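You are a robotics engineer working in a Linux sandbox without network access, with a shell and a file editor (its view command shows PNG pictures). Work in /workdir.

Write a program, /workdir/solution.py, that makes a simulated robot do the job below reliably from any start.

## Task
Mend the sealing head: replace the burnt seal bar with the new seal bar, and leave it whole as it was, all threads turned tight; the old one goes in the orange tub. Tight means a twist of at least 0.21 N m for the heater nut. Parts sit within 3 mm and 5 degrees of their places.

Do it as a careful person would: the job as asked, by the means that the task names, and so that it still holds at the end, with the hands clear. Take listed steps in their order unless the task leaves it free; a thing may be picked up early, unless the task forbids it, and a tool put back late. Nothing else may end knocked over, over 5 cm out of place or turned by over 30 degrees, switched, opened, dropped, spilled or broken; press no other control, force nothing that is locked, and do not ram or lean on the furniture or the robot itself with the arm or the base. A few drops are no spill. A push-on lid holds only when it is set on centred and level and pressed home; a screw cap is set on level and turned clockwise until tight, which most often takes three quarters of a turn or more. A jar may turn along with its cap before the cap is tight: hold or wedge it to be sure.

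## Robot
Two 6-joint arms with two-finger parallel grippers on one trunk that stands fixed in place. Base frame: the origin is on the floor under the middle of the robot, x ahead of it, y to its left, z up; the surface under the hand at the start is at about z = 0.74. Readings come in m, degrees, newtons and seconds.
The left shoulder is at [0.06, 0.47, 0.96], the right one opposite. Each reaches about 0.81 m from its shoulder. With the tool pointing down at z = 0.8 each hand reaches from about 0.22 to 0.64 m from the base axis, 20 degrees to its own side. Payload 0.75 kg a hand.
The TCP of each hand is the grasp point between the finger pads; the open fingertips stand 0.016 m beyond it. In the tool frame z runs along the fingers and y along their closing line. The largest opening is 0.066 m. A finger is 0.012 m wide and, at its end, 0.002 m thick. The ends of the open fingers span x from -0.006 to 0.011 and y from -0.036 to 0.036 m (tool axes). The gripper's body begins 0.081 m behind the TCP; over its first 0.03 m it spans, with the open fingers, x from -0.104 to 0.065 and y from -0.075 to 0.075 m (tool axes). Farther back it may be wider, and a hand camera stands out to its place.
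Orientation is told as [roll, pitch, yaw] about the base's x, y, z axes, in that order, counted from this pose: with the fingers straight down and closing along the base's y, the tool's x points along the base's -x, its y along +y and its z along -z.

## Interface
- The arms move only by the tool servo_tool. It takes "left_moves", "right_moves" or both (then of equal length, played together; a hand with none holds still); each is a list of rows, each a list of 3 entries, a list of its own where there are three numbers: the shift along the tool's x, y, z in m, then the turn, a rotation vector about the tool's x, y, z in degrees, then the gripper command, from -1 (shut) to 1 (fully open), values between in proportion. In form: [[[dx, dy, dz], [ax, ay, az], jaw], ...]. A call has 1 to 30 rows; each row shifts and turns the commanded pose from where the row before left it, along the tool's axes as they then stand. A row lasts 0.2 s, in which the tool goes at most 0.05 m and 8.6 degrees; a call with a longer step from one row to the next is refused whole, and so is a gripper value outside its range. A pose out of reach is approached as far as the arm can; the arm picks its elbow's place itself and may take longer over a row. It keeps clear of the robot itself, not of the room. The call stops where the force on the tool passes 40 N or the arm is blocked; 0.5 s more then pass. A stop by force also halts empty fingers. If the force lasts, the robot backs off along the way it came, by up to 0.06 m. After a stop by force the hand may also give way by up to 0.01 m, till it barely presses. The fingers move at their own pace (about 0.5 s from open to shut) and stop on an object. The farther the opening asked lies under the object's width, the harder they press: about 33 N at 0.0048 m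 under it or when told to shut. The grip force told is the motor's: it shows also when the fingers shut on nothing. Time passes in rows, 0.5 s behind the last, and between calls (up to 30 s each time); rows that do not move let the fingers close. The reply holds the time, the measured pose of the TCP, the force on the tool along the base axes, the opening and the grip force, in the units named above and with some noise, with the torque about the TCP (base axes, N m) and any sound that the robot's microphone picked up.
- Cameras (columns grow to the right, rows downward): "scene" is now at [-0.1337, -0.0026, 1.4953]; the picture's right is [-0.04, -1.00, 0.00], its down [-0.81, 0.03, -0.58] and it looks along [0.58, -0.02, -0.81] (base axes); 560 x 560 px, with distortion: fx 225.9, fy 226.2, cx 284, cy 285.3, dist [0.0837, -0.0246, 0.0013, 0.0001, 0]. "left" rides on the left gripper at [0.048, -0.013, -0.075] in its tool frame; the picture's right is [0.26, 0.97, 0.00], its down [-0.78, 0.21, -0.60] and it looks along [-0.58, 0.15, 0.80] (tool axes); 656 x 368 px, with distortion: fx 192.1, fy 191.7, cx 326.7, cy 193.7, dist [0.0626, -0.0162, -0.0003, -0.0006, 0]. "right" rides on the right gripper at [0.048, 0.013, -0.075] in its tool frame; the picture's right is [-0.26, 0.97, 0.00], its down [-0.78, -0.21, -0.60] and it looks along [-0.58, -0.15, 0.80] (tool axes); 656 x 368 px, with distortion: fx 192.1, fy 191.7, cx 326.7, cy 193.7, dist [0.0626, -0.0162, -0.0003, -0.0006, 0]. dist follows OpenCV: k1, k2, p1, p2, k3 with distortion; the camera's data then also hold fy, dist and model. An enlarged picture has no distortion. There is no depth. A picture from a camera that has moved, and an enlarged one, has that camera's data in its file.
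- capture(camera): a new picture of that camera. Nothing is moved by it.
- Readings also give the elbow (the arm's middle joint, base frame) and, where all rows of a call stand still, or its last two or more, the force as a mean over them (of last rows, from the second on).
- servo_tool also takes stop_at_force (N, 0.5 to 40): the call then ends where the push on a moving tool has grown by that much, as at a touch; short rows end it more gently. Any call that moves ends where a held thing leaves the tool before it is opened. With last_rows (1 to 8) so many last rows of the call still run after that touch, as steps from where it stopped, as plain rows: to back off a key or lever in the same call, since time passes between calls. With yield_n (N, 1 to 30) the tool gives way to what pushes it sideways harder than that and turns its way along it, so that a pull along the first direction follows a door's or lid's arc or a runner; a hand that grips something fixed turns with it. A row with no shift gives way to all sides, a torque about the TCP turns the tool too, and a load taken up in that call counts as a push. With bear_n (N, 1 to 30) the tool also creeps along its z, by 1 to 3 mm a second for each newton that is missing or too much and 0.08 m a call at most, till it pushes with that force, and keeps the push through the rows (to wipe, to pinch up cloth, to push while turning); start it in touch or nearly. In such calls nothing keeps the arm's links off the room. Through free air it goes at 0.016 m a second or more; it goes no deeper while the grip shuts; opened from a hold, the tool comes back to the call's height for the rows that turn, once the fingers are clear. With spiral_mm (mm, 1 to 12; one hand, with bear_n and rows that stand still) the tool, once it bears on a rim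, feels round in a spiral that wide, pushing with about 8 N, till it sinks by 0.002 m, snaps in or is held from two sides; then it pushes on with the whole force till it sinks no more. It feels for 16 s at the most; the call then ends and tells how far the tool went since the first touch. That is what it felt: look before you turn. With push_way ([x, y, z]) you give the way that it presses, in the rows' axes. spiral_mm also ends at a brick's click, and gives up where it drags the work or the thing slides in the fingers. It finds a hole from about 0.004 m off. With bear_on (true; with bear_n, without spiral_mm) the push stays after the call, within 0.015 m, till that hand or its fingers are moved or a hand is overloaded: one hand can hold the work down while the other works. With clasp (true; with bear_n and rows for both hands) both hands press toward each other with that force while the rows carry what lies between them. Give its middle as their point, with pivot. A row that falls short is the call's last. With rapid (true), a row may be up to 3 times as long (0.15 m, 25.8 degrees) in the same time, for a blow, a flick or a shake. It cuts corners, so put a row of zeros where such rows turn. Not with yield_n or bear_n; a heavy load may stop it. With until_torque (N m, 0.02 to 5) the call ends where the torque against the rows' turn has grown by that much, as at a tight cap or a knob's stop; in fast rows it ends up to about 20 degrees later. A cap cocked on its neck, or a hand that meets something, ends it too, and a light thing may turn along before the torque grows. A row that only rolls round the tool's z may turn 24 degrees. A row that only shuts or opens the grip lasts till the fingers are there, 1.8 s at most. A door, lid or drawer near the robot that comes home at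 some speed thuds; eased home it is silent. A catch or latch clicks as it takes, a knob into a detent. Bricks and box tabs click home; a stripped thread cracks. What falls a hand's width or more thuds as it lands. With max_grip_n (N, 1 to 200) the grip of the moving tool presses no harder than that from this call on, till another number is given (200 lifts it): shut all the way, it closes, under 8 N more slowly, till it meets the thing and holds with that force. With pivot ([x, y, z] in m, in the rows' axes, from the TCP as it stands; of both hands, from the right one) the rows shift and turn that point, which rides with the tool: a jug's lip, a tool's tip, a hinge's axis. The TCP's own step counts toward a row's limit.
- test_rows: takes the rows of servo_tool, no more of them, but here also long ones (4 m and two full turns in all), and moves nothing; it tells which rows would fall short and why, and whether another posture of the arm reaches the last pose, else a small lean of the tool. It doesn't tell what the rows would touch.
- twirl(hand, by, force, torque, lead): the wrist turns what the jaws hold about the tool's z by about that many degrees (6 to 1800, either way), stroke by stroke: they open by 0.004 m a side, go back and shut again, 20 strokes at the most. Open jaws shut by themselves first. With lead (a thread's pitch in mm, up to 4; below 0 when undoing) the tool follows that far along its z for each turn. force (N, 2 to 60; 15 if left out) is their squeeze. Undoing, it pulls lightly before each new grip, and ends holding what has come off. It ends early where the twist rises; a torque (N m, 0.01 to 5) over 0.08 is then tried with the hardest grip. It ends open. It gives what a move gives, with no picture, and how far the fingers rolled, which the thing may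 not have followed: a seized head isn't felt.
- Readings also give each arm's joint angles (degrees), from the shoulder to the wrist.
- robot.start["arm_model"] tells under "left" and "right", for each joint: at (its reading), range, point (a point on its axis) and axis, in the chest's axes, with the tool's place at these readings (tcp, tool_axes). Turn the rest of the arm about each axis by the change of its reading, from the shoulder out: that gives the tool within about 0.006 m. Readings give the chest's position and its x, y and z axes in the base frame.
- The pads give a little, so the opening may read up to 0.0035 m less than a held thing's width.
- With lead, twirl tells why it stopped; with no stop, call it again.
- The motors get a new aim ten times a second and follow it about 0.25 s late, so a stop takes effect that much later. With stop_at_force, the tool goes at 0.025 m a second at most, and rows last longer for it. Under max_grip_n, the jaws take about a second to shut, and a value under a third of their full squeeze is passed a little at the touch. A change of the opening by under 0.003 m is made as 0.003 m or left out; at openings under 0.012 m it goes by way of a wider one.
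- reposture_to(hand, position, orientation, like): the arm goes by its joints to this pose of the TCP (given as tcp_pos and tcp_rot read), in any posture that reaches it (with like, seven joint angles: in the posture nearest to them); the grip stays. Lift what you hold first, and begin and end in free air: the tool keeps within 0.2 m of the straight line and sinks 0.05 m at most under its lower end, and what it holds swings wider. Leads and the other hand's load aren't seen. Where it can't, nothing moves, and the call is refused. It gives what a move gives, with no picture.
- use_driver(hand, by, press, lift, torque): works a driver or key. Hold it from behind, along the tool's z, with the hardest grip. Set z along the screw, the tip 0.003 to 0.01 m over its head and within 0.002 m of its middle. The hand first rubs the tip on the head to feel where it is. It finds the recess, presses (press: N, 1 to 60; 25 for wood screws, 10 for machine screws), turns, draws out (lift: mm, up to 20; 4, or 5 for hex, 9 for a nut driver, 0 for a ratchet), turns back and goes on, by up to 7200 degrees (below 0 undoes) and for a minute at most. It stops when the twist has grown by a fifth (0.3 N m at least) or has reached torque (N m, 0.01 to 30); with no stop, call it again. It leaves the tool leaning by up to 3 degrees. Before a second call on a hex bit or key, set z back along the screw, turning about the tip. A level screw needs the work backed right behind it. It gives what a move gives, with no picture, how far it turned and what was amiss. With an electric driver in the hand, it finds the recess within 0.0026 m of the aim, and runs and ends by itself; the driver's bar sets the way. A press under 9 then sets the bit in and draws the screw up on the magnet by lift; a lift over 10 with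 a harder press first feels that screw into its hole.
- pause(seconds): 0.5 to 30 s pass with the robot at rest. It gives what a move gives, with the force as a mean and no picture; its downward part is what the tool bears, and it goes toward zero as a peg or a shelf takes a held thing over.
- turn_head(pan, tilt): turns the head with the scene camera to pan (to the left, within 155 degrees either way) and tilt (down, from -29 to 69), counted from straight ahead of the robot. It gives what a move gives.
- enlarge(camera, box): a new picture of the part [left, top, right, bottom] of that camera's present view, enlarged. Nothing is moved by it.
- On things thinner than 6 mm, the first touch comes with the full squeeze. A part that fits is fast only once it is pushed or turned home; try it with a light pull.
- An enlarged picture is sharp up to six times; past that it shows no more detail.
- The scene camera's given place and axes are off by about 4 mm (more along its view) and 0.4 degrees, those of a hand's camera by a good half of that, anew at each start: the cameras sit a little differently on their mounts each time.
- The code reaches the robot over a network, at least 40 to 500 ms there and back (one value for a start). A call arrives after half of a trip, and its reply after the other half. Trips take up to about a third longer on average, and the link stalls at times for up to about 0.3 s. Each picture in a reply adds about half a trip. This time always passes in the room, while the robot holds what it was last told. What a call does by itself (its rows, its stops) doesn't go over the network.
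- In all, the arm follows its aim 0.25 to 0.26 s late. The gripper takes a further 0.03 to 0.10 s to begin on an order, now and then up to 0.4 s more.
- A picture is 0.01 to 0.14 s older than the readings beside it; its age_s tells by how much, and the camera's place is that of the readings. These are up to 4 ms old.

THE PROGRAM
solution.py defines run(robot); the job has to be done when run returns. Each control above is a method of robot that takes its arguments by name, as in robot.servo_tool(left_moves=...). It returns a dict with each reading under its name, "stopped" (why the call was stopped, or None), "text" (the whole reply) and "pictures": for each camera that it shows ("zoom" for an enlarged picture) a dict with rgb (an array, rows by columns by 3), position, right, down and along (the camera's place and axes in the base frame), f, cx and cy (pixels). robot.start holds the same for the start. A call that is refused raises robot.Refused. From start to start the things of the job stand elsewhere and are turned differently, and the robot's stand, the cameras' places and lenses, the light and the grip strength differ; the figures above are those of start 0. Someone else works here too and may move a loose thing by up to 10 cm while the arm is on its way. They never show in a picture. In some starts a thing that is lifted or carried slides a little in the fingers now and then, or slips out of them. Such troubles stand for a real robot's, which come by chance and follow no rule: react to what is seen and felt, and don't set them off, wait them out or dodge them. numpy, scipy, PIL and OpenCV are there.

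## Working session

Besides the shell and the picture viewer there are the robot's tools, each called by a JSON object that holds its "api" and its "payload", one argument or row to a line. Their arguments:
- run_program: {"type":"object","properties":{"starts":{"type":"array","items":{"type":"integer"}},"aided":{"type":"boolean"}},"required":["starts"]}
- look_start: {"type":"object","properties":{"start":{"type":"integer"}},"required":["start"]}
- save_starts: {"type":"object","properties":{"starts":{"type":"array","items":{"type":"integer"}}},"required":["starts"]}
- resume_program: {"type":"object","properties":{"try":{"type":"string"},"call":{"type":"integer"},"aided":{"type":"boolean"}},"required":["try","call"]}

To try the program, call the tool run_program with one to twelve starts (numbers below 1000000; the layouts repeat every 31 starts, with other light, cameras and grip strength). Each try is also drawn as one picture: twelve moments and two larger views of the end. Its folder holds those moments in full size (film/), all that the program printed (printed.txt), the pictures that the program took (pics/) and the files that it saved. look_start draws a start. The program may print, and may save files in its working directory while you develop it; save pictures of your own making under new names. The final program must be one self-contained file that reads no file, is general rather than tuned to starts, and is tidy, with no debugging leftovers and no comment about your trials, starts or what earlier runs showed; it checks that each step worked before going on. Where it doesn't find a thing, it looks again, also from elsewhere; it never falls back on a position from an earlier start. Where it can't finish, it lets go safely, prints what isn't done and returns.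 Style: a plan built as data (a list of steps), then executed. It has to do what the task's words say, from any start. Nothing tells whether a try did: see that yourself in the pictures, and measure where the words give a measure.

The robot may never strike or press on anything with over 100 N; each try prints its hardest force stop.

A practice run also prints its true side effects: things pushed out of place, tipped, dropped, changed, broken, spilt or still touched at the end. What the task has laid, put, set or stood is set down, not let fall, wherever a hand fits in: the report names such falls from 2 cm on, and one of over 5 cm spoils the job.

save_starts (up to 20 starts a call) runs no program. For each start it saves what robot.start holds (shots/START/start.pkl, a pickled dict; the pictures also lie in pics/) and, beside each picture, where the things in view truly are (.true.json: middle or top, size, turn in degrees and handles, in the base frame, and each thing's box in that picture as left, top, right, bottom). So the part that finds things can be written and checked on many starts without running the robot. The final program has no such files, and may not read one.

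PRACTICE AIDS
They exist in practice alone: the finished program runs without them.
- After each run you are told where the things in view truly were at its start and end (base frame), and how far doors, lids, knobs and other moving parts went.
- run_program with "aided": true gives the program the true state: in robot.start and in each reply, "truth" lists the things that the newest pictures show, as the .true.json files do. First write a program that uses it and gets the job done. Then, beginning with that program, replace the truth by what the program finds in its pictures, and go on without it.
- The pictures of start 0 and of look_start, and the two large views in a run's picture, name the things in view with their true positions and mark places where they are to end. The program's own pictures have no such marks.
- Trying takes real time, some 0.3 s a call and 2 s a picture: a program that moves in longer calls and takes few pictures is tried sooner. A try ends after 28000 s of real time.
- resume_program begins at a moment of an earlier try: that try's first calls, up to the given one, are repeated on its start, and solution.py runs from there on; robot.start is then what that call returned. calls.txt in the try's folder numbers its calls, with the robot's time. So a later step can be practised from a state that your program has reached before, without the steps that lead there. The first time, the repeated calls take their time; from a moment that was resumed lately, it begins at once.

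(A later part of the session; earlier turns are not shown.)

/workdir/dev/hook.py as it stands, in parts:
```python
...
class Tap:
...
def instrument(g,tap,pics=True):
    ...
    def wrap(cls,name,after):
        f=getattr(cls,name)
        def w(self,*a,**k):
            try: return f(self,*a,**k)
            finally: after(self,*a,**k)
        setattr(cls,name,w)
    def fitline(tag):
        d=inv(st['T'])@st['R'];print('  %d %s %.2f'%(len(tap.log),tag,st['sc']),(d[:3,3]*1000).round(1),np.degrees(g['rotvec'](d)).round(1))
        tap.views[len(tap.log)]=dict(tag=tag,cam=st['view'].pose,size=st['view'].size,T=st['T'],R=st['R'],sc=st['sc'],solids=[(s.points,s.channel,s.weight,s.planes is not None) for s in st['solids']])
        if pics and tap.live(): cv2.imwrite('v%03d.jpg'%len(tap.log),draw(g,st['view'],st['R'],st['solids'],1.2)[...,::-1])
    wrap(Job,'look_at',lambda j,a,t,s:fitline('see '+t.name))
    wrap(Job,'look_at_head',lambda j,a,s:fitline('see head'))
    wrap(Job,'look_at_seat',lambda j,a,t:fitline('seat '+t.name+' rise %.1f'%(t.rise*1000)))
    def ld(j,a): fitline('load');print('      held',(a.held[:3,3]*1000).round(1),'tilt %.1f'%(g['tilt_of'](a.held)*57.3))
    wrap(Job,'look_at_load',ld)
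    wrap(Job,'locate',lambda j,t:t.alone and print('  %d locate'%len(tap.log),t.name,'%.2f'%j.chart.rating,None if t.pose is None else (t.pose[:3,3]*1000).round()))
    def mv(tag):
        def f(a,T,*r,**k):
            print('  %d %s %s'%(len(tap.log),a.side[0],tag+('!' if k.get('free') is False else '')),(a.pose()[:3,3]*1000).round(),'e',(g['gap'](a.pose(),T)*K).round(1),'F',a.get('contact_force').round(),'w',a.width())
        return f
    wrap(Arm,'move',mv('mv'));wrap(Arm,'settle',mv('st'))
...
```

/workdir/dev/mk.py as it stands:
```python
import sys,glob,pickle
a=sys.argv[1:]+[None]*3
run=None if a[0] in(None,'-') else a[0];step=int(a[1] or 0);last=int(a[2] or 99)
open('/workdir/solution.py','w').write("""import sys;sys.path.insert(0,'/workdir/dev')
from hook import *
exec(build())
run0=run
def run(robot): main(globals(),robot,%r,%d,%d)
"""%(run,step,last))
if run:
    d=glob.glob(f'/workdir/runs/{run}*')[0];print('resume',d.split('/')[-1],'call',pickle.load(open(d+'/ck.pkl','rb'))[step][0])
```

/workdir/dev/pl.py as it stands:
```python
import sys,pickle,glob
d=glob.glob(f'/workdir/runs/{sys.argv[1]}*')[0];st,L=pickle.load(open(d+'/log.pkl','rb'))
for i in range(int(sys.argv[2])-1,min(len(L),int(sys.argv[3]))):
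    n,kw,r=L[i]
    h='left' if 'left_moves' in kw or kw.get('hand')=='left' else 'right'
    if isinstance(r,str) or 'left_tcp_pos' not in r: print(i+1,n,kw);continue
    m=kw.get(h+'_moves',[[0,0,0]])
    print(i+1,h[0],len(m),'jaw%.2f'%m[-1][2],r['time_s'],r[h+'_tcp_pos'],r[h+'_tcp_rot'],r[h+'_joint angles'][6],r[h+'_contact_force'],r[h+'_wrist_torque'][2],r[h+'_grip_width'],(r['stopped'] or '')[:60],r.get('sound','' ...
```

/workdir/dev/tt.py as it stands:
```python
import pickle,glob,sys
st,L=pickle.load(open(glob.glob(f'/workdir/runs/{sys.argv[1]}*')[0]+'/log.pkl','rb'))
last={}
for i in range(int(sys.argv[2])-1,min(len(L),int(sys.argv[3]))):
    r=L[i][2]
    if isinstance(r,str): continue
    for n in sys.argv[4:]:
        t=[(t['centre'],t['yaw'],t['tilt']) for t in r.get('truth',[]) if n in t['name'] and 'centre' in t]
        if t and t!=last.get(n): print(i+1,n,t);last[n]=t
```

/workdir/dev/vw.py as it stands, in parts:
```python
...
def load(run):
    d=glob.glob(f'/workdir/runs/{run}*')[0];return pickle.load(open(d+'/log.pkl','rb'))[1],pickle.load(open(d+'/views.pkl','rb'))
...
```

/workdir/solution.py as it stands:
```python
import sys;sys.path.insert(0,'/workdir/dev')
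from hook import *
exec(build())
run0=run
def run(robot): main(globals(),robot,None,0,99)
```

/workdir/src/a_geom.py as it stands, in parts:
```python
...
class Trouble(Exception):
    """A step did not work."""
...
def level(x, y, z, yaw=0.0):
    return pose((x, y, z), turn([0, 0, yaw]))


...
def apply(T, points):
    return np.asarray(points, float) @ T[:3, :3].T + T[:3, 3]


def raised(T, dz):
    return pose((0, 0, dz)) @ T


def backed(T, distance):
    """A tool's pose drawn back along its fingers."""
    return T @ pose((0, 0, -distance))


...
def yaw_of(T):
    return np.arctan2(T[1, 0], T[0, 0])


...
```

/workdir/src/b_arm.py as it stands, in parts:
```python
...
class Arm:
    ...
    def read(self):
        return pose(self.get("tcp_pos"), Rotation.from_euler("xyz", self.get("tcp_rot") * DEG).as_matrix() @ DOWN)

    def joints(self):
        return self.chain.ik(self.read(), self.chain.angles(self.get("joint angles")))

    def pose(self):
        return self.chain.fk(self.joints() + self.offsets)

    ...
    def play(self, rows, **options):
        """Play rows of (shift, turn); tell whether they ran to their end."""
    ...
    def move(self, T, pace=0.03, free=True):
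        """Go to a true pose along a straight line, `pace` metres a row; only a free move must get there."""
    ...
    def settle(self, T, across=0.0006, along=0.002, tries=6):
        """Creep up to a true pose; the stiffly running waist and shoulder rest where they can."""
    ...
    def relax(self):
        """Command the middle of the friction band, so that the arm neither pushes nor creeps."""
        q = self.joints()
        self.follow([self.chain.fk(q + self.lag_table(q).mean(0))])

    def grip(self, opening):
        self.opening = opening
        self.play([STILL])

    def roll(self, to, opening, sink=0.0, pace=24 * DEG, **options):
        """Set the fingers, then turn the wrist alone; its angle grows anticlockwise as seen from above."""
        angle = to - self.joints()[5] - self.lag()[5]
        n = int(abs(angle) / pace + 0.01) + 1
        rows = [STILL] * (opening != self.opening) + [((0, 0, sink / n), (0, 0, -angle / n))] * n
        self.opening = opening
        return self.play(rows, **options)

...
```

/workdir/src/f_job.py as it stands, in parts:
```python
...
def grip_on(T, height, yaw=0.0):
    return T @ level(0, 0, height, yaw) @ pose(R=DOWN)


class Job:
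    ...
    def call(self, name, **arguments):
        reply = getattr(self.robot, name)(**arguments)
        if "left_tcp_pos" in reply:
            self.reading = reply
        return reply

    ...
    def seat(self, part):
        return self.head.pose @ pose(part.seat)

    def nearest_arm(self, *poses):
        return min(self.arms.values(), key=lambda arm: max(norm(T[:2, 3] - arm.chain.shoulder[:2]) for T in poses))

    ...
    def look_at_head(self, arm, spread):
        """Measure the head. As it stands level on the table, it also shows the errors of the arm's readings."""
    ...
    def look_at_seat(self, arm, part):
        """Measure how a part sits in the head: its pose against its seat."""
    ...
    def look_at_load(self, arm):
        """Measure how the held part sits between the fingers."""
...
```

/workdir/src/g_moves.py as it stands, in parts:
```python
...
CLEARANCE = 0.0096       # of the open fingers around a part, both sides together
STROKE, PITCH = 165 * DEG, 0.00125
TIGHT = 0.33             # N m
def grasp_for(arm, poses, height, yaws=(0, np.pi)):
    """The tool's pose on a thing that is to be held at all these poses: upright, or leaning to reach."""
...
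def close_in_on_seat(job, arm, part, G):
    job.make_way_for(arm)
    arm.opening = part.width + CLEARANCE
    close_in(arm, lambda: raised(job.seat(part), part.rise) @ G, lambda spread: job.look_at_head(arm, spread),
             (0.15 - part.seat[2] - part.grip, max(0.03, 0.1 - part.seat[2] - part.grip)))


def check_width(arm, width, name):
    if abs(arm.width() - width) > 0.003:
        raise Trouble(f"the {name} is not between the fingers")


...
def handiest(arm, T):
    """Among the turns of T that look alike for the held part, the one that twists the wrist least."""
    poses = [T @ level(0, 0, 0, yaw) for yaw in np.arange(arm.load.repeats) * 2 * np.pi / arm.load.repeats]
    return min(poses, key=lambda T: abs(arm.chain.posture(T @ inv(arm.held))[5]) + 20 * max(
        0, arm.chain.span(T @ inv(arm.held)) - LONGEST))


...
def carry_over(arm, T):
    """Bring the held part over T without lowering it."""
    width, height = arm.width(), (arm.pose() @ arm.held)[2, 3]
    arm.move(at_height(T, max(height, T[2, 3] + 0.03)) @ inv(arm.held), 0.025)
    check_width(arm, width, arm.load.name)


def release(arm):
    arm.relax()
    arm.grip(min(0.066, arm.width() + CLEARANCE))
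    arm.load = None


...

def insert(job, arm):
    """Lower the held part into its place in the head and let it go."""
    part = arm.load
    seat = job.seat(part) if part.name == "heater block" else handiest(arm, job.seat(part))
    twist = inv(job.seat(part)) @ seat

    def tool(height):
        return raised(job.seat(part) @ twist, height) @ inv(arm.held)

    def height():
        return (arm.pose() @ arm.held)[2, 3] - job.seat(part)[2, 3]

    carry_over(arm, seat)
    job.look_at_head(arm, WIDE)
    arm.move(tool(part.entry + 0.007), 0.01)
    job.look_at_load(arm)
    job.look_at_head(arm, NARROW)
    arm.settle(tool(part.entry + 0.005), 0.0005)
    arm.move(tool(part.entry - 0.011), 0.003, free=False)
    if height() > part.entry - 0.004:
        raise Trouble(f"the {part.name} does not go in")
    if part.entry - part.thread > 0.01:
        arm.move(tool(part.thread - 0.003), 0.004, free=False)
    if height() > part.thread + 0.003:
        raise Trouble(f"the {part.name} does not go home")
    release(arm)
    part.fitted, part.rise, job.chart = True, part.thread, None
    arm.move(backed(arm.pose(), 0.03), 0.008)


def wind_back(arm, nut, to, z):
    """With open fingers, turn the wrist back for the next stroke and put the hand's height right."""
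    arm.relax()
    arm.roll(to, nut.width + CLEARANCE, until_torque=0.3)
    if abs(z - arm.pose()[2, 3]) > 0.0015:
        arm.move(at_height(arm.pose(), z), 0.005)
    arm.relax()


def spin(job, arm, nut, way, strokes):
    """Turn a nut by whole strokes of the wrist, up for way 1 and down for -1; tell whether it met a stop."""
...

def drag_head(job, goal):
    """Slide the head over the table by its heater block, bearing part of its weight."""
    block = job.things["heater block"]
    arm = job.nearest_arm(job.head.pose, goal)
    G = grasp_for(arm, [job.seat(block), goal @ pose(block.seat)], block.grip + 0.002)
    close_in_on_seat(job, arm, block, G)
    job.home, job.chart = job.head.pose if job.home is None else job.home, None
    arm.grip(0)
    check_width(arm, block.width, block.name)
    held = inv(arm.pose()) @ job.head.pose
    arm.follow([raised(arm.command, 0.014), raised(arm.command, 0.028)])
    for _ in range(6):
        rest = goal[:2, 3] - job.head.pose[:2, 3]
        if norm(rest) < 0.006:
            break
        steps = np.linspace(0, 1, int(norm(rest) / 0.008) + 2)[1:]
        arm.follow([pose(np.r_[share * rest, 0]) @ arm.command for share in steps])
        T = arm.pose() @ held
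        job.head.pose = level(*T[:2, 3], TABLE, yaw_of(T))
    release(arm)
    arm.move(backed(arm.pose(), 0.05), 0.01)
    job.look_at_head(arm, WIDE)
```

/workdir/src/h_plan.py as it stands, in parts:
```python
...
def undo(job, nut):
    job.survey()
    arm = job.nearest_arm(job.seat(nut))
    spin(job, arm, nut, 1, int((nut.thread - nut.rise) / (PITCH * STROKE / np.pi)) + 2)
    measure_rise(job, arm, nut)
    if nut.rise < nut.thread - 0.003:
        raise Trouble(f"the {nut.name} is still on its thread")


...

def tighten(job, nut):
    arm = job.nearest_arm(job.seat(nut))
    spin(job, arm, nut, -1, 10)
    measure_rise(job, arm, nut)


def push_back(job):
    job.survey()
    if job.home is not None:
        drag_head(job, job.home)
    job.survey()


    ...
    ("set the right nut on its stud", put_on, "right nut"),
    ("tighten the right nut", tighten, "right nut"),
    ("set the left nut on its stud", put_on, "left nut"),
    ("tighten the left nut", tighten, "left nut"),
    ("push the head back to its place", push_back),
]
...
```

```bash
cd /workdir && python3 - <<'E'
p='src/g_moves.py';s=open(p).read()
a=s.index('def insert(job, arm):');b=s.index('def drag_head(')
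s=s[:a]+'''def insert(job, arm):
    """Lower the held part into its place in the head, and let it go once it is seen to be there."""
    part = arm.load
    twist = np.eye(4) if part.name == "heater block" else inv(job.seat(part)) @ handiest(arm, job.seat(part))

    def tool(height):
        return raised(job.seat(part) @ twist, height) @ inv(arm.held)

    def height():
        return (arm.pose() @ arm.held)[2, 3] - job.seat(part)[2, 3]

    def look():
        job.look_at_load(arm)
        job.look_at_head(arm, NARROW)

    carry_over(arm, job.seat(part) @ twist)
    job.look_at_head(arm, WIDE)
    for _ in range(4):
        arm.move(tool(part.entry + 0.008), 0.01)
        look()
        arm.settle(tool(part.entry + 0.006), 0.0005)
        arm.move(tool(part.entry - 0.011), 0.003, free=False)
        if part.entry - part.thread > 0.01 and height() < part.entry - 0.006:
            arm.move(tool(part.thread - 0.003), 0.004, free=False)
        arm.relax()
        look()
        if height() < part.thread + 0.0035:
            release(arm)
            part.fitted, part.rise, job.chart = True, part.thread, None
            return arm.move(backed(arm.pose(), 0.03), 0.008)
        arm.move(raised(arm.pose(), part.entry + 0.006 - height()), 0.004)
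    raise Trouble(f"the {part.name} does not go in")


def centre_on(job, arm, nut):
    """Bring the open fingers round a nut on its stud, so that it lies on the wrist's axis."""
    sits = job.look_at_seat(arm, nut)
    nut.rise = np.clip((nut.rise + sits[2, 3]) / 2, 0, nut.thread)
    x, y, _ = apply(job.seat(nut), sits[:3, 3])
    target = grip_on(level(x, y, job.seat(nut)[2, 3]), turning_height(nut), yaw_of(arm.pose()) + np.pi)
    arm.settle(target, 0.0008, 0.0015, 3)
    arm.relax()


def turning_height(nut):
    """The grasp point's height over the seat, at which the fingertips clear the block's top plate."""
    return 0.0245 + 0.6 * nut.rise


def wind_back(job, arm, nut, to):
    arm.relax()
    arm.roll(to, nut.width + CLEARANCE, until_torque=0.3)
    centre_on(job, arm, nut)


def spin(job, arm, nut, way, strokes):
    """Turn a nut by whole strokes of the wrist, up for way 1 and down for -1; tell whether it met a stop."""
    close_in_on_seat(job, arm, nut, grasp_for(arm, [job.seat(nut)], turning_height(nut) - nut.rise))
    job.chart = None
    for _ in range(strokes):
        wind_back(job, arm, nut, -way * STROKE)
        lead = way * PITCH * STROKE / np.pi
        free = arm.roll(way * STROKE, 0, 0.002 - lead, **({"until_torque": 0.15} if way < 0 else {}))
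        check_width(arm, nut.width, nut.name)
        if not free:
            return True
        nut.rise = np.clip(nut.rise + lead, 0, nut.thread)
    return False


def let_go_of(job, arm, nut):
    """Open the fingers, see how high the nut stands on its stud, and draw the hand back."""
    release(arm)
    nut.rise = np.clip(job.look_at_seat(arm, nut)[2, 3], 0, nut.thread)
    arm.move(backed(arm.pose(), 0.025), 0.008)


'''+s[b:]
open(p,'w').write(s)
p='src/h_plan.py';s=open(p).read()
s=s.replace('measure_rise','let_go_of')
s=s.replace('''def tighten(job, nut):
    arm = job.nearest_arm(job.seat(nut))
    spin(job, arm, nut, -1, 10)
''','''def tighten(job, nut):
    arm = job.nearest_arm(job.seat(nut))
    spin(job, arm, nut, -1, 10)
    for k in range(6):
        job.call("pause", seconds=0.5)
        print(arm.get("wrist_torque"), arm.joints()[5] / DEG, arm.lag()[5] / DEG, job.reading["text"][-200:])
        arm.play([((0, 0, 0), (0, 0, 2 * DEG))] * (abs(arm.get("wrist_torque")[2]) < 0.4))
''')
open(p,'w').write(s)
p='dev/hook.py';s=open(p).read()
s=s.replace("""wrap(Job,'look_at_seat',lambda j,a,t:fitline('seat '+t.name+' rise %.1f'%(t.rise*1000)))""","""wrap(Job,'look_at_seat',lambda j,a,t:(fitline('seat '+t.name+' rise %.1f'%(t.rise*1000)),t.thread and print('      in hand',((inv(a.pose())@st['R'])[:3,3]*1000).round(1))))""")
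open(p,'w').write(s)
E
python3 dev/mk.py 022 11
```

```text
resume 022_start0 call 266
```

{"api": "resume_program", "payload": {
  "try": "022_start0",
  "call": 266,
  "aided": true
}}

```text
start 0: the program crashed; ended at 708 s after 105 calls; force stops 0; side effects: w sealer nut1 is still touched; picture: runs/023_start0/film.png
truly, at the start (base frame, m): head carrier middle [0.444, 0.085, 0.778], turned -135.0 degrees; new seal bar middle [0.374, 0.334, 0.758], turned -7.0 degrees; heater block middle [0.444, 0.085, 0.795], turned -135.0 degrees; heater nut middle [0.482, 0.123, 0.809], turned -135.0 degrees; heater nut middle [0.405, 0.047, 0.809], turned -135.0 degrees; burnt seal bar middle [0.444, 0.085, 0.772], turned -135.0 degrees; orange tub top [0.469, -0.193, 0.743], turned -61.0 degrees; orange tub middle [0.469, -0.193, 0.757], turned -61.0 degrees; repair kit board middle [0.397, 0.381, 0.744], turned -83.0 degrees; leaflet middle [0.72, 0.081, 0.873], turned -84.0 degrees
truly, at the end (base frame, m): head carrier middle [0.353, -0.011, 0.778], turned -138.0 degrees; new seal bar middle [0.353, -0.01, 0.772], turned -138.0 degrees; heater block middle [0.352, -0.012, 0.796], turned -138.0 degrees; heater nut middle [0.406, 0.191, 0.749], turned -95.0 degrees; heater nut middle [0.312, -0.047, 0.808], turned 111.0 degrees; burnt seal bar middle [0.467, -0.192, 0.754], turned -61.0 degrees; orange tub top [0.469, -0.193, 0.743], turned -61.0 degrees; orange tub middle [0.469, -0.193, 0.757], turned -61.0 degrees; repair kit board middle [0.397, 0.381, 0.744], turned -83.0 degrees; leaflet middle [0.72, 0.081, 0.873], turned -84.0 degrees
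 829.] e [ 2.4  1.9  2.3  0.3 -0.3 -0.2] F [ 2.  4. -0.] w 0.0383
  339 r roll [314.7 -44.6 828.2] q6 -164 F [-1.  1.  0.] Tz -0.01 w 0.0281 
  342 see head 0.90 [ 0.2  0.3 -0.1] [-0.  -0.   0.2]
  343 seat right nut rise 3.2 0.75 [ 0.1 -0.5  0.1] [-0.  -0.   0.1]
      in hand [-2.8  3.1 25.4]
  346 r st [316. -49. 826.] e [ 0.5 -0.3 -0.6  0.1  0.1 -0. ] F [ 4.  8. -0.] w 0.0383
  348 r roll [314.4 -49.1 825.2] q6 -164 F [-4. -3.  0.] Tz 0.04 w 0.0284 
  351 see head 0.92 [-0.1  0.4  0.3] [-0.  -0.   0.2]
  352 seat right nut rise 2.1 0.66 [-0.1 -0.6  0.1] [ 0.  -0.   0.1]
      in hand [ 1.7  0.3 23.4]
  353 r st [316. -49. 826.] e [-0.  -0.5  0.2 -0.  -0.  -0. ] F [ 1.  1. -1.] w 0.0383
  355 r roll [314.7 -48.3 826. ] q6 -164 F [1. 2. 1.] Tz -0.01 w 0.0284 
  358 see head 0.91 [-0.1  0.1 -0.2] [-0.1  0.   0.2]
  359 seat right nut rise 1.0 0.57 [ 0.1 -0.7 -0. ] [ 0.  -0.   0.1]
      in hand [ 0.6  1.2 25.5]
  361 r st [316. -50. 825.] e [ 0.3 -0.6 -0.3  0.3 -0.3 -0.1] F [ 3.  4. -1.] w 0.0383
  363 r roll [314.8 -49.  824.6] q6 -164 F [-2. -0.  0.] Tz 0.06 w 0.0281 
  366 see head 0.85 [0.1 0.3 0.3] [0.1 0.4 0.3]
  367 seat right nut rise 0.0 0.75 [-0.4 -0.6 -0.2] [ 0.  -0.1  0. ]
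      in hand [ 0.2  1.5 25.3]
  368 r st [315. -51. 825.] e [ 0.4 -0.5  0.8  0.  -0.4 -0.1] F [ 0.  0. -2.] w 0.038
  stop 370 stopped in row 6 (right hand): the torque grew by the amount asked; the commanded pose is now the measured one
  370 r roll [313.8 -50.1 825.5] q6 71 F [-1. -3.  0.] Tz -0.11 w 0.0281 
[ 0.    0.05 -0.03] 72.02106195241414 -0.6078089626216642  0.0, 82.0, -1.0, 60.9, -72.0]
right_elbow: [0.1751, -0.275, 1.166]
chest position: [-0.0, -0.0001, 0.9602]
chest axes: [[1.0, 0.0, 0.0], [0.0, 1.0, 0.0], [0.0, 0.0, 1.0]]
head pan, tilt: [-2.1, 54.5]
Traceback (most recent call last):
  File "solution.py", line 5, in run
    def run(robot): main(globals(),robot,'022',11,99)
                    ~~~~^^^^^^^^^^^^^^^^^^^^^^^^^^^^^
  File "/workdir/dev/hook.py", line 117, in main
    try: g['run0'](tap)
         ~~~~~~~~~^^^^^
  File "<string>", line 1226, in run
  File "/workdir/dev/hook.py", line 112, in f
    action(job,*a)
    ~~~~~~^^^^^^^^
  File "<string>", line 1191, in tighten
TypeError: can't multiply sequence by non-int of type 'numpy.bool'
```

```bash
cd /workdir; head -75 runs/023_start0/printed.txt | cut -c1-140; python3 dev/pl.py 023 369 372; python3 dev/tt.py 023 280 372 nut | cut -d'(' -f1,3- | tail -22
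```

```text
set the right nut on its stud
 [step 11 call 266 t 525.7]
  267 r mv [354.  -6. 871.] e [ 0.5  0.2  0.9  0.3 -0.2 -0. ] F [ 0. -0. -5.] w 0.0396
  268 r mv [ 282. -440.  948.] e [ 1.9  0.2 -1.9  0.3  0.1  0.2] F [7. 1. 0.] w 0.0396
  271 locate right nut 1.19 [ 321. -196.  742.]
  272 r mv [ 321. -194.  849.] e [ 0.6  1.7 -0.3  0.2 -0.2 -0.4] F [-3. -6.  1.] w 0.0485
  273 see right nut 0.74 [-5.2  6.4 -1.1] [0.8 0.7 3.6]
  274 r mv [ 327. -197.  791.] e [-1.5 -0.3 -1.6 -0.4  0.2  0.1] F [0. 0. 4.] w 0.0485
  275 see right nut 0.85 [-0.7  0.6 -0.4] [ 0.3  0.3 -1.2]
  276 r mv [ 329. -197.  762.] e [-0.3 -1.2 -0.4 -0.   0.   0. ] F [1. 1. 2.] w 0.0485
  279 r st [ 330. -196.  762.] e [-0.1  0.3 -0.2  0.   0.1 -0.4] F [-3. -4.  3.] w 0.0485
  281 r mv [ 330. -195.  860.] e [-0.6  0.2  3.3  0.1 -0.3  0.1] F [-0.  0. -6.] w 0.0281
  282 load 0.76 [-2.2  1.  -0.3] [-0.  -0.1  0. ]
      held [-0.2  1.  21.8] tilt 0.1
  283 r mv [310. -44. 861.] e [-2.  -1.9  0.4 -0.3 -0.2 -0.3] F [-5. -9. -1.] w 0.0281
  284 see head 0.79 [-0.3  0.7 -0.7] [-0.1  0.5 -0.2]
  285 r mv [310. -46. 845.] e [-0.1 -2.1 -0.8 -0.6 -0.1 -0.2] F [-0.  2.  2.] w 0.0281
  286 load 0.68 [ 0.2 -0.1  0.6] [0.  0.3 0. ]
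      held [ 0.1  0.9 22.4] tilt 0.2
  287 see head 0.77 [-0.9 -0.1  0. ] [-0.1  0.1 -0. ]
  289 r st [311. -44. 843.] e [ 0.1 -0.3 -1.2 -0.2  0.1  0.1] F [-4. -8. -0.] w 0.0281
  290 r mv! [311. -44. 831.] e [ 0.2  0.1  3.3  0.  -0.1 -0.2] F [ 1.  2. 15.] w 0.0281
  292 load 0.70 [-0.5 -0.2 -0.2] [0.  0.3 0. ]
      held [-0.2  0.6 22.2] tilt 0.5
  293 see head 0.80 [ 0.2 -0.1  0. ] [-0.1 -0.   0.1]
  296 r mv [312. -43. 863.] e [ 0.4  1.1  1.8  0.1 -0.  -0. ] F [-1. -0. -4.] w 0.0383
  297 see head 0.85 [ 0.7  0.1 -0.1] [ 0.   0.2 -0.1]
  298 seat right nut rise 7.0 0.66 [-1.  -0.3  1.5] [ 0.  -0.1  0. ]
      in hand [ 1.7  1.1 55.2]
tighten the right nut
 [step 12 call 298 t 576.0]
  299 r mv [310. -44. 897.] e [ 1.   0.6  0.   0.4 -0.4  0.2] F [-0.  0. -4.] w 0.0383
  300 see head 0.73 [-0.1  0.1  0.1] [0.1 0.2 0.2]
  301 r mv [308. -46. 856.] e [-0.1 -0.9 -2.6 -0.3  0.  -0.5] F [1. 1. 3.] w 0.0383
  302 see head 0.81 [-0.9  0.3  0. ] [ 0.  -0.2 -0.1]
  303 r mv [310. -45. 828.] e [-0.4 -0.4 -1.1 -0.4 -0.  -0.1] F [1. 2. 3.] w 0.0383
  303 r st [310. -45. 828.] e [-0.4 -0.4 -1.1 -0.4 -0.  -0.1] F [1. 2. 3.] w 0.0383
  306 see head 0.90 [1.5 2.3 0.4] [-0.4 -0.7 -0.1]
  307 seat right nut rise 7.0 0.66 [-0.6 -0.1  1. ] [ 0. -0.  0.]
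      in hand [ 0.2  1.7 18.9]
  310 r st [315. -45. 830.] e [ 1.   0.1  1.2 -0.2  0.1  0.1] F [-3. -5. -2.] w 0.0383
  312 r roll [312.9 -43.4 829.6] q6 -164 F [-2.  0. -2.] Tz 0.03 w 0.0281 
  315 see head 0.91 [ 0.1 -0.2 -0.2] [-0.1 -0.3  0.1]
  316 seat right nut rise 5.9 0.69 [-0.2 -0.3  1.2] [ 0.  -0.   0.1]
      in hand [-1.9  1.6 23.2]
  319 r st [314. -46. 827.] e [-0.6 -1.1 -1.6  0.1  0.   0.2] F [ 3.  7. -2.] w 0.0383
  321 r roll [313.7 -46.1 826.1] q6 -164 F [-4. -4.  0.] Tz 0.06 w 0.0284 
  324 see head 0.88 [0.6 0.7 0.2] [-0.1 -0.   0.4]
  325 seat right nut rise 5.3 0.71 [-0.1 -0.3  0.4] [ 0.  -0.   0.1]
      in hand [ 1.9  0.2 21.3]
  328 r st [314. -48. 826.] e [-1.2 -2.1 -2.1 -0.1  0.4  0.2] F [ 3.  6. -1.] w 0.0383
  330 r roll [313.7 -49.7 825.6] q6 -164 F [-4. -5.  0.] Tz 0.08 w 0.0284 
  333 see head 0.91 [1.3 0.7 0.2] [0.  0.  0.7]
  334 seat right nut rise 4.4 0.75 [-0.2 -0.4 -0.1] [ 0. -0.  0.]
      in hand [ 2.7  0.  21.5]
  337 r st [317. -46. 829.] e [ 2.4  1.9  2.3  0.3 -0.3 -0.2] F [ 2.  4. -0.] w 0.0383
  339 r roll [314.7 -44.6 828.2] q6 -164 F [-1.  1.  0.] Tz -0.01 w 0.0281 
  342 see head 0.90 [ 0.2  0.3 -0.1] [-0.  -0.   0.2]
  343 seat right nut rise 3.2 0.75 [ 0.1 -0.5  0.1] [-0.  -0.   0.1]
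      in hand [-2.8  3.1 25.4]
  346 r st [316. -49. 826.] e [ 0.5 -0.3 -0.6  0.1  0.1 -0. ] F [ 4.  8. -0.] w 0.0383
  348 r roll [314.4 -49.1 825.2] q6 -164 F [-4. -3.  0.] Tz 0.04 w 0.0284 
  351 see head 0.92 [-0.1  0.4  0.3] [-0.  -0.   0.2]
  352 seat right nut rise 2.1 0.66 [-0.1 -0.6  0.1] [ 0.  -0.   0.1]
      in hand [ 1.7  0.3 23.4]
  353 r st [316. -49. 826.] e [-0.  -0.5  0.2 -0.  -0.  -0. ] F [ 1.  1. -1.] w 0.0383
  355 r roll [314.7 -48.3 826. ] q6 -164 F [1. 2. 1.] Tz -0.01 w 0.0284 
  358 see head 0.91 [-0.1  0.1 -0.2] [-0.1  0.   0.2]
  359 seat right nut rise 1.0 0.57 [ 0.1 -0.7 -0. ] [ 0.  -0.   0.1]
      in hand [ 0.6  1.2 25.5]
  361 r st [316. -50. 825.] e [ 0.3 -0.6 -0.3  0.3 -0.3 -0.1] F [ 3.  4. -1.] w 0.0383
  363 r roll [314.8 -49.  824.6] q6 -164 F [-2. -0.  0.] Tz 0.06 w 0.0281 
  366 see head 0.85 [0.1 0.3 0.3] [0.1 0.4 0.3]
  367 seat right nut rise 0.0 0.75 [-0.4 -0.6 -0.2] [ 0.  -0.1  0. ]
      in hand [ 0.2  1.5 25.3]
369 r 1 jaw0.15 704.2 [0.314, -0.0479, 0.8236] [0.7, 1.0, -136.1] -164.1 [2.0, 2.6, -1.8] 0.01 0.038  
370 r 15 jaw-1.00 706.7 [0.3126, -0.047, 0.8235] [-1.0, 0.5, 131.3] -71.4 [-0.9, -3.0, 0.0] -0.11 0.0281 stopped in row 6 (right hand): the torque grew by the amount 
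371 r 1 jaw0.00 708.1 [0.3126, -0.047, 0.8235] [-1.0, 0.5, 131.9] -72.0 [-1.4, -1.8, 0.6] -0.03 0.0281  
282 nut [([0.33, -0.195, 0.847], -22.0, 1)]
283 nut [([0.309, -0.044, 0.848], -16.0, 1)]
284 nut [([0.309, -0.043, 0.847], -16.0, 1)]
285 nut [([0.311, -0.045, 0.831], -16.0, 1)]
286 nut [([0.311, -0.045, 0.83], -16.0, 1)]
288 nut [([0.312, -0.044, 0.828], -15.0, 1)]
289 nut [([0.312, -0.043, 0.829], -16.0, 0)]
290 nut [([0.311, -0.042, 0.816], -16.0, 0)]
292 nut [([0.312, -0.042, 0.816], -16.0, 0)]
293 nut [([0.312, -0.042, 0.817], -16.0, 0)]
295 nut [([0.312, -0.042, 0.816], -16.0, 0)]
312 nut [([0.312, -0.042, 0.815], 13.0, 0)]
321 nut [([0.312, -0.043, 0.814], 44.0, 0)]
330 nut [([0.312, -0.045, 0.813], 73.0, 0)]
331 nut [([0.312, -0.045, 0.813], 72.0, 0)]
339 nut [([0.312, -0.046, 0.812], 104.0, 0)]
348 nut [([0.312, -0.046, 0.811], 135.0, 0)]
355 nut [([0.312, -0.046, 0.81], 166.0, 0)]
363 nut [([0.312, -0.047, 0.809], -162.0, 0)]
364 nut [([0.312, -0.047, 0.809], -163.0, 0)]
370 nut [([0.312, -0.047, 0.808], 110.0, 0)]
371 nut [([0.312, -0.047, 0.808], 111.0, 0)]
```

```bash
cd /workdir && python3 - <<'E'
import pickle
st,L=pickle.load(open('runs/023_start0/log.pkl','rb'))
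for i in (297,362,366,369,370):
    print(i+1,[(t['name'][:9],t['centre'],t['yaw'],t['tilt'],t['foot_top_z']) for t in L[i][2].get('truth',[]) if 'centre' in t and t['name'][:6] in('heater','new se','head c')])
print(L[369][2]['text'][:700])
p='src/h_plan.py';s=open(p).read()
s=s.replace('''    for k in range(6):
        job.call("pause", seconds=0.5)
        print(arm.get("wrist_torque"), arm.joints()[5] / DEG, arm.lag()[5] / DEG, job.reading["text"][-200:])
        arm.play([((0, 0, 0), (0, 0, 2 * DEG))] * (abs(arm.get("wrist_torque")[2]) < 0.4))
''','''    for k in range(30):
        arm.play([((0, 0, 0), (0, 0, 3 * DEG)), STILL, STILL, STILL])
        print(arm.get("wrist_torque"), "%.1f %.1f" % (arm.joints()[5] / DEG, arm.lag()[5] / DEG), job.reading.get("sound"),
              [(t["centre"][2], t["yaw"], t["tilt"]) for t in job.reading.get("truth", []) if t["name"][:4] == "head" or t["name"][:4] == "heat"])
        if abs(arm.get("wrist_torque")[2]) > 0.4:
            break
''')
open(p,'w').write(s)
E
python3 dev/mk.py 023 12 12
```

```text
298 [('head carr', [0.353, -0.007, 0.778], -140.0, 0, [0.74, 0.816]), ('new seal ', [0.353, -0.007, 0.772], -140.0, 0, [0.762, 0.782]), ('heater bl', [0.353, -0.008, 0.795], -140.0, 0, [0.782, 0.808]), ('heater nu', [0.406, 0.191, 0.749], -95.0, 0, [0.74, 0.758]), ('heater nu', [0.312, -0.042, 0.816], -16.0, 0, [0.807, 0.825])]
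363 [('head carr', [0.353, -0.011, 0.778], -138.0, 0, [0.74, 0.816]), ('new seal ', [0.353, -0.01, 0.772], -138.0, 0, [0.762, 0.782]), ('heater bl', [0.352, -0.011, 0.796], -138.0, 1, [0.781, 0.811]), ('heater nu', [0.406, 0.191, 0.749], -95.0, 0, [0.74, 0.758]), ('heater nu', [0.312, -0.047, 0.809], -162.0, 0, [0.8, 0.818])]
367 [('head carr', [0.353, -0.011, 0.778], -138.0, 0, [0.74, 0.816]), ('new seal ', [0.353, -0.01, 0.772], -138.0, 0, [0.762, 0.782]), ('heater bl', [0.352, -0.011, 0.796], -138.0, 1, [0.781, 0.811]), ('heater nu', [0.406, 0.191, 0.749], -95.0, 0, [0.74, 0.758]), ('heater nu', [0.312, -0.047, 0.809], -163.0, 0, [0.8, 0.818])]
370 [('head carr', [0.353, -0.011, 0.778], -138.0, 0, [0.74, 0.816]), ('new seal ', [0.353, -0.01, 0.772], -138.0, 0, [0.762, 0.782]), ('heater bl', [0.352, -0.012, 0.796], -138.0, 2, [0.78, 0.812]), ('heater nu', [0.406, 0.191, 0.749], -95.0, 0, [0.74, 0.758]), ('heater nu', [0.312, -0.047, 0.808], 110.0, 0, [0.799, 0.817])]
371 [('head carr', [0.353, -0.011, 0.778], -138.0, 0, [0.74, 0.816]), ('new seal ', [0.353, -0.01, 0.772], -138.0, 0, [0.762, 0.782]), ('heater bl', [0.352, -0.012, 0.796], -138.0, 2, [0.78, 0.812]), ('heater nu', [0.406, 0.191, 0.749], -95.0, 0, [0.74, 0.758]), ('heater nu', [0.312, -0.047, 0.808], 111.0, 0, [0.799, 0.817])]
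time_s: 706.7
left_tcp_pos: [0.2742, 0.444, 0.9485]
left_tcp_rot: [2.9, -0.3, -2.5]
left_contact_force: [0.0, -0.1, 0.1]
left_wrist_torque: [0.01, -0.01, 0.0]
left_grip_width: 0.0337
left_grasp_force: 0.0
left_joint angles: [9.6, -23.1, 0.0, 134.8, -3.2, 68.4, 8.3]
left_elbow: [-0.0018, 0.4809, 1.2591]
right_tcp_pos: [0.3126, -0.047, 0.8235]
right_tcp_rot: [-1.0, 0.5, 131.3]
right_contact_force: [-0.9, -3.0, 0.0]
right_wrist_torque: [0.04, 0.09, -0.11]
right_grip_width: 0.0281
right_grasp_force: 33.5
right_joint angles: [59.5, 36.4, 0.0, 82.0, -1.0, 60.8, -71.4]
right_elbow: [0.1751, -0.275, 1.166]
right joints allow a turn about the tool's z of: [240.0, -100.0]
chest position: [-0.0, -0.000
resume 023_start0 call 298
```

{"api": "resume_program", "payload": {
  "try": "023_start0",
  "call": 298,
  "aided": true
}}

```text
start 0: the program ran to its end; ended at 762 s after 106 calls; force stops 0; side effects: none; picture: runs/024_start0/film.png
truly, at the start (base frame, m): head carrier middle [0.444, 0.085, 0.778], turned -135.0 degrees; new seal bar middle [0.374, 0.334, 0.758], turned -7.0 degrees; heater block middle [0.444, 0.085, 0.795], turned -135.0 degrees; heater nut middle [0.482, 0.123, 0.809], turned -135.0 degrees; heater nut middle [0.405, 0.047, 0.809], turned -135.0 degrees; burnt seal bar middle [0.444, 0.085, 0.772], turned -135.0 degrees; orange tub top [0.469, -0.193, 0.743], turned -61.0 degrees; orange tub middle [0.469, -0.193, 0.757], turned -61.0 degrees; repair kit board middle [0.397, 0.381, 0.744], turned -83.0 degrees; leaflet middle [0.72, 0.081, 0.873], turned -84.0 degrees
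truly, at the end (base frame, m): head carrier middle [0.353, -0.009, 0.778], turned -139.0 degrees; heater block middle [0.353, -0.01, 0.797], turned -138.0 degrees; heater nut middle [0.406, 0.191, 0.749], turned -95.0 degrees; heater nut middle [0.313, -0.045, 0.808], turned -16.0 degrees; burnt seal bar middle [0.467, -0.192, 0.754], turned -61.0 degrees; orange tub top [0.469, -0.193, 0.743], turned -61.0 degrees; orange tub middle [0.469, -0.193, 0.757], turned -61.0 degrees; repair kit board middle [0.397, 0.381, 0.744], turned -83.0 degrees; leaflet middle [0.72, 0.081, 0.873], turned -84.0 degrees
[(0.778, -139.0, 0), (0.797, -139.0, 3), (0.749, -95.0, 0), (0.808, 40.0, 0)]
[-0.26 -0.22  0.08] -5.5 -1.9 None [(0.778, -139.0, 0), (0.797, -139.0, 3), (0.749, -95.0, 0), (0.808, 37.0, 0)]
[-0.26 -0.21  0.11] -8.3 -2.1 None [(0.778, -139.0, 0), (0.797, -139.0, 3), (0.749, -95.0, 0), (0.808, 34.0, 0)]
[-0.26 -0.23  0.11] -11.5 -2.0 None [(0.778, -139.0, 0), (0.797, -139.0, 3), (0.749, -95.0, 0), (0.808, 31.0, 0)]
[-0.11 -0.18  0.16] -14.4 -2.0 None [(0.778, -139.0, 0), (0.797, -139.0, 3), (0.749, -95.0, 0), (0.808, 28.0, 0)]
[-0.29 -0.21  0.08] -17.9 -1.5 None [(0.778, -139.0, 0), (0.797, -139.0, 3), (0.749, -95.0, 0), (0.808, 25.0, 0)]
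[-0.33 -0.15  0.07] -20.6 -1.8 None [(0.778, -139.0, 0), (0.797, -139.0, 3), (0.749, -95.0, 0), (0.808, 22.0, 0)]
[-0.34 -0.19  0.08] -23.6 -1.9 None [(0.778, -139.0, 0), (0.797, -139.0, 3), (0.749, -95.0, 0), (0.808, 19.0, 0)]
[-0.33 -0.15  0.1 ] -26.4 -2.0 None [(0.778, -139.0, 0), (0.797, -139.0, 3), (0.749, -95.0, 0), (0.808, 16.0, 0)]
[-0.13 -0.24  0.07] -29.7 -1.7 None [(0.778, -139.0, 0), (0.797, -138.0, 4), (0.749, -95.0, 0), (0.808, 13.0, 0)]
[-0.28 -0.15  0.11] -32.8 -1.7 None [(0.778, -139.0, 0), (0.797, -138.0, 4), (0.749, -95.0, 0), (0.808, 10.0, 0)]
[-0.29 -0.12  0.1 ] -35.6 -1.9 None [(0.778, -139.0, 0), (0.797, -138.0, 4), (0.749, -95.0, 0), (0.808, 7.0, 0)]
[-0.3  -0.15  0.08] -38.6 -1.9 None [(0.778, -139.0, 0), (0.797, -138.0, 4), (0.749, -95.0, 0), (0.808, 4.0, 0)]
[-0.04 -0.19  0.11] -41.6 -1.8 None [(0.778, -139.0, 0), (0.797, -138.0, 4), (0.749, -95.0, 0), (0.808, 1.0, 0)]
[-0.19 -0.05  0.13] -44.4 -2.0 None [(0.778, -139.0, 0), (0.797, -138.0, 4), (0.749, -95.0, 0), (0.808, -2.0, 0)]
[-0.08 -0.09  0.1 ] -47.4 -2.0 None [(0.778, -139.0, 0), (0.797, -138.0, 4), (0.749, -95.0, 0), (0.808, -5.0, 0)]
[-0.22  0.22  0.11] -50.8 -1.6 None [(0.778, -139.0, 0), (0.797, -138.0, 4), (0.749, -95.0, 0), (0.808, -8.0, 0)]
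[-0.1  -0.06  0.09] -53.7 -1.7 None [(0.778, -139.0, 0), (0.797, -138.0, 4), (0.749, -95.0, 0), (0.808, -11.0, 0)]
[-0.11 -0.06  0.14] -56.6 -1.8 None [(0.778, -139.0, 0), (0.797, -138.0, 4), (0.749, -95.0, 0), (0.808, -14.0, 0)]
[-0.3   0.05  0.1 ] -59.6 -1.8 None [(0.778, -139.0, 0), (0.797, -138.0, 4), (0.749, -95.0, 0), (0.808, -17.0, 0)]
  402 see head 0.60 [-2.1 -1.3 -0.4] [0.2 0.3 0.2]
  403 seat right nut rise 0.0 0.76 [-0.1 -0.7 -0. ] [ 0.1 -0.   0. ]
      in hand [-2.4  0.5 25.5]
  404 r mv [312. -45. 856.] e [-0.3  2.3  5.5  0.9 -0.5  0.4] F [-1. -1. -4.] w 0.0383
 [step 13 call 404]
```

```bash
cd /workdir && python3 - <<'E'
p='src/g_moves.py';s=open(p).read()
a=s.index('def spin(');b=s.index('def let_go_of(')
s=s[:a]+'''def reach_for(job, arm, nut):
    close_in_on_seat(job, arm, nut, grasp_for(arm, [job.seat(nut)], turning_height(nut) - nut.rise))
    job.chart = None


def spin(job, arm, nut, angle):
    """Turn a nut by strokes of the wrist, anticlockwise for an angle over 0."""
    strokes = int(np.ceil(abs(angle) / STROKE))
    half, lead = angle / strokes / 2, PITCH * angle / strokes / (2 * np.pi)
    for _ in range(strokes):
        wind_back(job, arm, nut, -half)
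        arm.roll(half, 0, 0.002 - lead)
        check_width(arm, nut.width, nut.name)
        nut.rise = np.clip(nut.rise + lead, 0, nut.thread)


'''+s[b:]
s=s.replace('STROKE, PITCH = 165 * DEG','STROKE, PITCH = 330 * DEG')
open(p,'w').write(s)
p='src/h_plan.py';s=open(p).read()
a=s.index('def tighten(');b=s.index('def push_back(')
s=s[:a]+'''def run_down(job, nut):
    arm = job.nearest_arm(job.seat(nut))
    reach_for(job, arm, nut)
    spin(job, arm, nut, -2240 * DEG)
    let_go_of(job, arm, nut)


def tighten(job, nut):
    arm = job.nearest_arm(job.seat(nut))
    reach_for(job, arm, nut)
    wind_back(job, arm, nut, 150 * DEG)
    arm.grip(0)
    for k in range(70):
        arm.play([((0, 0, 0), (0, 0, 4 * DEG)), STILL, STILL])
        print(arm.get("wrist_torque")[2], "%.1f %.1f" % (arm.joints()[5] / DEG, arm.lag()[5] / DEG), job.reading.get("sound"),
              [(t["centre"][2], t["yaw"], t["tilt"]) for t in job.reading.get("truth", []) if t["name"][:4] == "head" or t["name"][:4] == "heat"])
        if abs(arm.get("wrist_torque")[2]) > 0.36:
            break
    let_go_of(job, arm, nut)


'''+s[b:]
s=s.replace('''    spin(job, arm, nut, 1, int((nut.thread - nut.rise) / (PITCH * STROKE / np.pi)) + 2)
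''','''    reach_for(job, arm, nut)
    spin(job, arm, nut, 8 * STROKE)
''')
s=s.replace('''    ("tighten the right nut", tighten, "right nut"),
    ("set the left nut on its stud", put_on, "left nut"),
    ("tighten the left nut", tighten, "left nut"),
''','''    ("run the right nut down", run_down, "right nut"),
    ("set the left nut on its stud", put_on, "left nut"),
    ("run the left nut down", run_down, "left nut"),
    ("tighten the left nut", tighten, "left nut"),
    ("tighten the right nut", tighten, "right nut"),
    ("tighten the left nut", tighten, "left nut"),
''')
open(p,'w').write(s)
E
python3 dev/mk.py 023 12
```

```text
resume 023_start0 call 298
```

{"api": "resume_program", "payload": {
  "try": "023_start0",
  "call": 298,
  "aided": true
}}

```text
start 0: the program crashed; ended at 791 s after 137 calls; force stops 0; side effects: none; picture: runs/025_start0/film.png
truly, at the start (base frame, m): head carrier middle [0.444, 0.085, 0.778], turned -135.0 degrees; new seal bar middle [0.374, 0.334, 0.758], turned -7.0 degrees; heater block middle [0.444, 0.085, 0.795], turned -135.0 degrees; heater nut middle [0.482, 0.123, 0.809], turned -135.0 degrees; heater nut middle [0.405, 0.047, 0.809], turned -135.0 degrees; burnt seal bar middle [0.444, 0.085, 0.772], turned -135.0 degrees; orange tub top [0.469, -0.193, 0.743], turned -61.0 degrees; orange tub middle [0.469, -0.193, 0.757], turned -61.0 degrees; repair kit board middle [0.397, 0.381, 0.744], turned -83.0 degrees; leaflet middle [0.72, 0.081, 0.873], turned -84.0 degrees
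truly, at the end (base frame, m): head carrier middle [0.353, -0.009, 0.778], turned -139.0 degrees; heater block middle [0.353, -0.009, 0.795], turned -139.0 degrees; heater nut middle [0.394, 0.027, 0.816], turned -112.0 degrees; heater nut middle [0.312, -0.044, 0.809], turned -84.0 degrees; burnt seal bar middle [0.467, -0.192, 0.754], turned -61.0 degrees; orange tub top [0.469, -0.193, 0.743], turned -61.0 degrees; orange tub middle [0.469, -0.193, 0.757], turned -61.0 degrees; leaflet middle [0.72, 0.081, 0.873], turned -84.0 degrees; repair kit board middle [0.397, 0.381, 0.744], turned -83.0 degrees
      held [ 7.3 -2.4 18.3] tilt 28.0
  407 see head 0.50 [-1.   2.8 -0.1] [ 1.4 -0.1 -0.7]
  410 l st [402.  29. 841.] e [-0.4 -0.1 -0.8  0.5 -0.1  0. ] F [-4.  8. -0.] w 0.0281
  411 l mv! [405.  26. 836.] e [ 3.2 -2.9 11.8 -1.  -1.1 -0.2] F [-1. -1. 12.] w 0.0281
  413 load 0.78 [-1.7  0.5  0.6] [-0.   0.8  0. ]
      held [ 9.  -1.9 17.5] tilt 38.8
  414 see head 0.58 [-0.1  0.9  0.4] [ 1.4 -0.1  0.2]
  415 l mv [403.  30. 843.] e [ 0.3  0.2  1.6 -0.1 -0.3 -0. ] F [ 2. -3. -5.] w 0.0281
  416 l mv [397.  36. 844.] e [ 0.2  1.1  0.5 -0.  -0.   0. ] F [ 5. -7. -4.] w 0.0281
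  417 load 0.86 [-0.7  0.1  0.4] [-0.  -0.1  0. ]
      held [ 8.3 -1.7 17.9] tilt 38.8
  418 see head 0.55 [-3.4  2.5 -1.2] [1.1 0.4 0.5]
  424 l st [396.  40. 838.] e [-1.6  0.8 -3.   1.   0.8 -0.2] F [-2.  2.  0.] w 0.0281
  425 l mv! [399.  41. 827.] e [ 1.7  1.7  3.1  0.3 -0.1  0. ] F [-7.  8. 12.] w 0.0281
  427 load 0.81 [-1.   0.4  1.2] [-0.   1.8  0. ]
      held [ 7.9 -1.3 18.8] tilt 40.5
  428 see head 0.49 [-2.7  2.   0.3] [0.1 0.2 0.2]
  431 l mv [386.  55. 853.] e [-0.1 -0.6  2.5 -0.2  0.  -0.2] F [ 5. -6. -5.] w 0.038
  432 see head 0.57 [ 0.6 -1.  -1.8] [ 0.9  0.3 -0.1]
  433 seat left nut rise 7.0 0.64 [-0.8  0.2 -0.4] [-0.4 -0.1  0. ]
      in hand [11.3 -0.9 52.1]
run the left nut down
 [step 14 call 433 t 784.7]
  434 l mv [402.  40. 893.] e [ 3.2  1.3 -3.9  0.7 -0.8  0.8] F [-7. 10. -1.] w 0.038
  435 see head 0.28 [ 19.1 -12.8   1.9] [ 0.3 -0.  -1.4]
Traceback (most recent call last):
  File "solution.py", line 5, in run
    def run(robot): main(globals(),robot,'023',12,99)
                    ~~~~^^^^^^^^^^^^^^^^^^^^^^^^^^^^^
  File "/workdir/dev/hook.py", line 117, in main
    try: g['run0'](tap)
         ~~~~~~~~~^^^^^
  File "<string>", line 1242, in run
  File "/workdir/dev/hook.py", line 112, in f
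    action(job,*a)
    ~~~~~~^^^^^^^^
  File "<string>", line 1189, in run_down
  File "<string>", line 1046, in reach_for
  File "<string>", line 900, in close_in_on_seat
  File "<string>", line 892, in close_in
  File "<string>", line 900, in <lambda>
  File "/workdir/dev/hook.py", line 71, in w
    try: return f(self,*a,**k)
                ~^^^^^^^^^^^^^
  File "<string>", line 823, in look_at_head
<run_path>.Trouble: the head is not where it was
```

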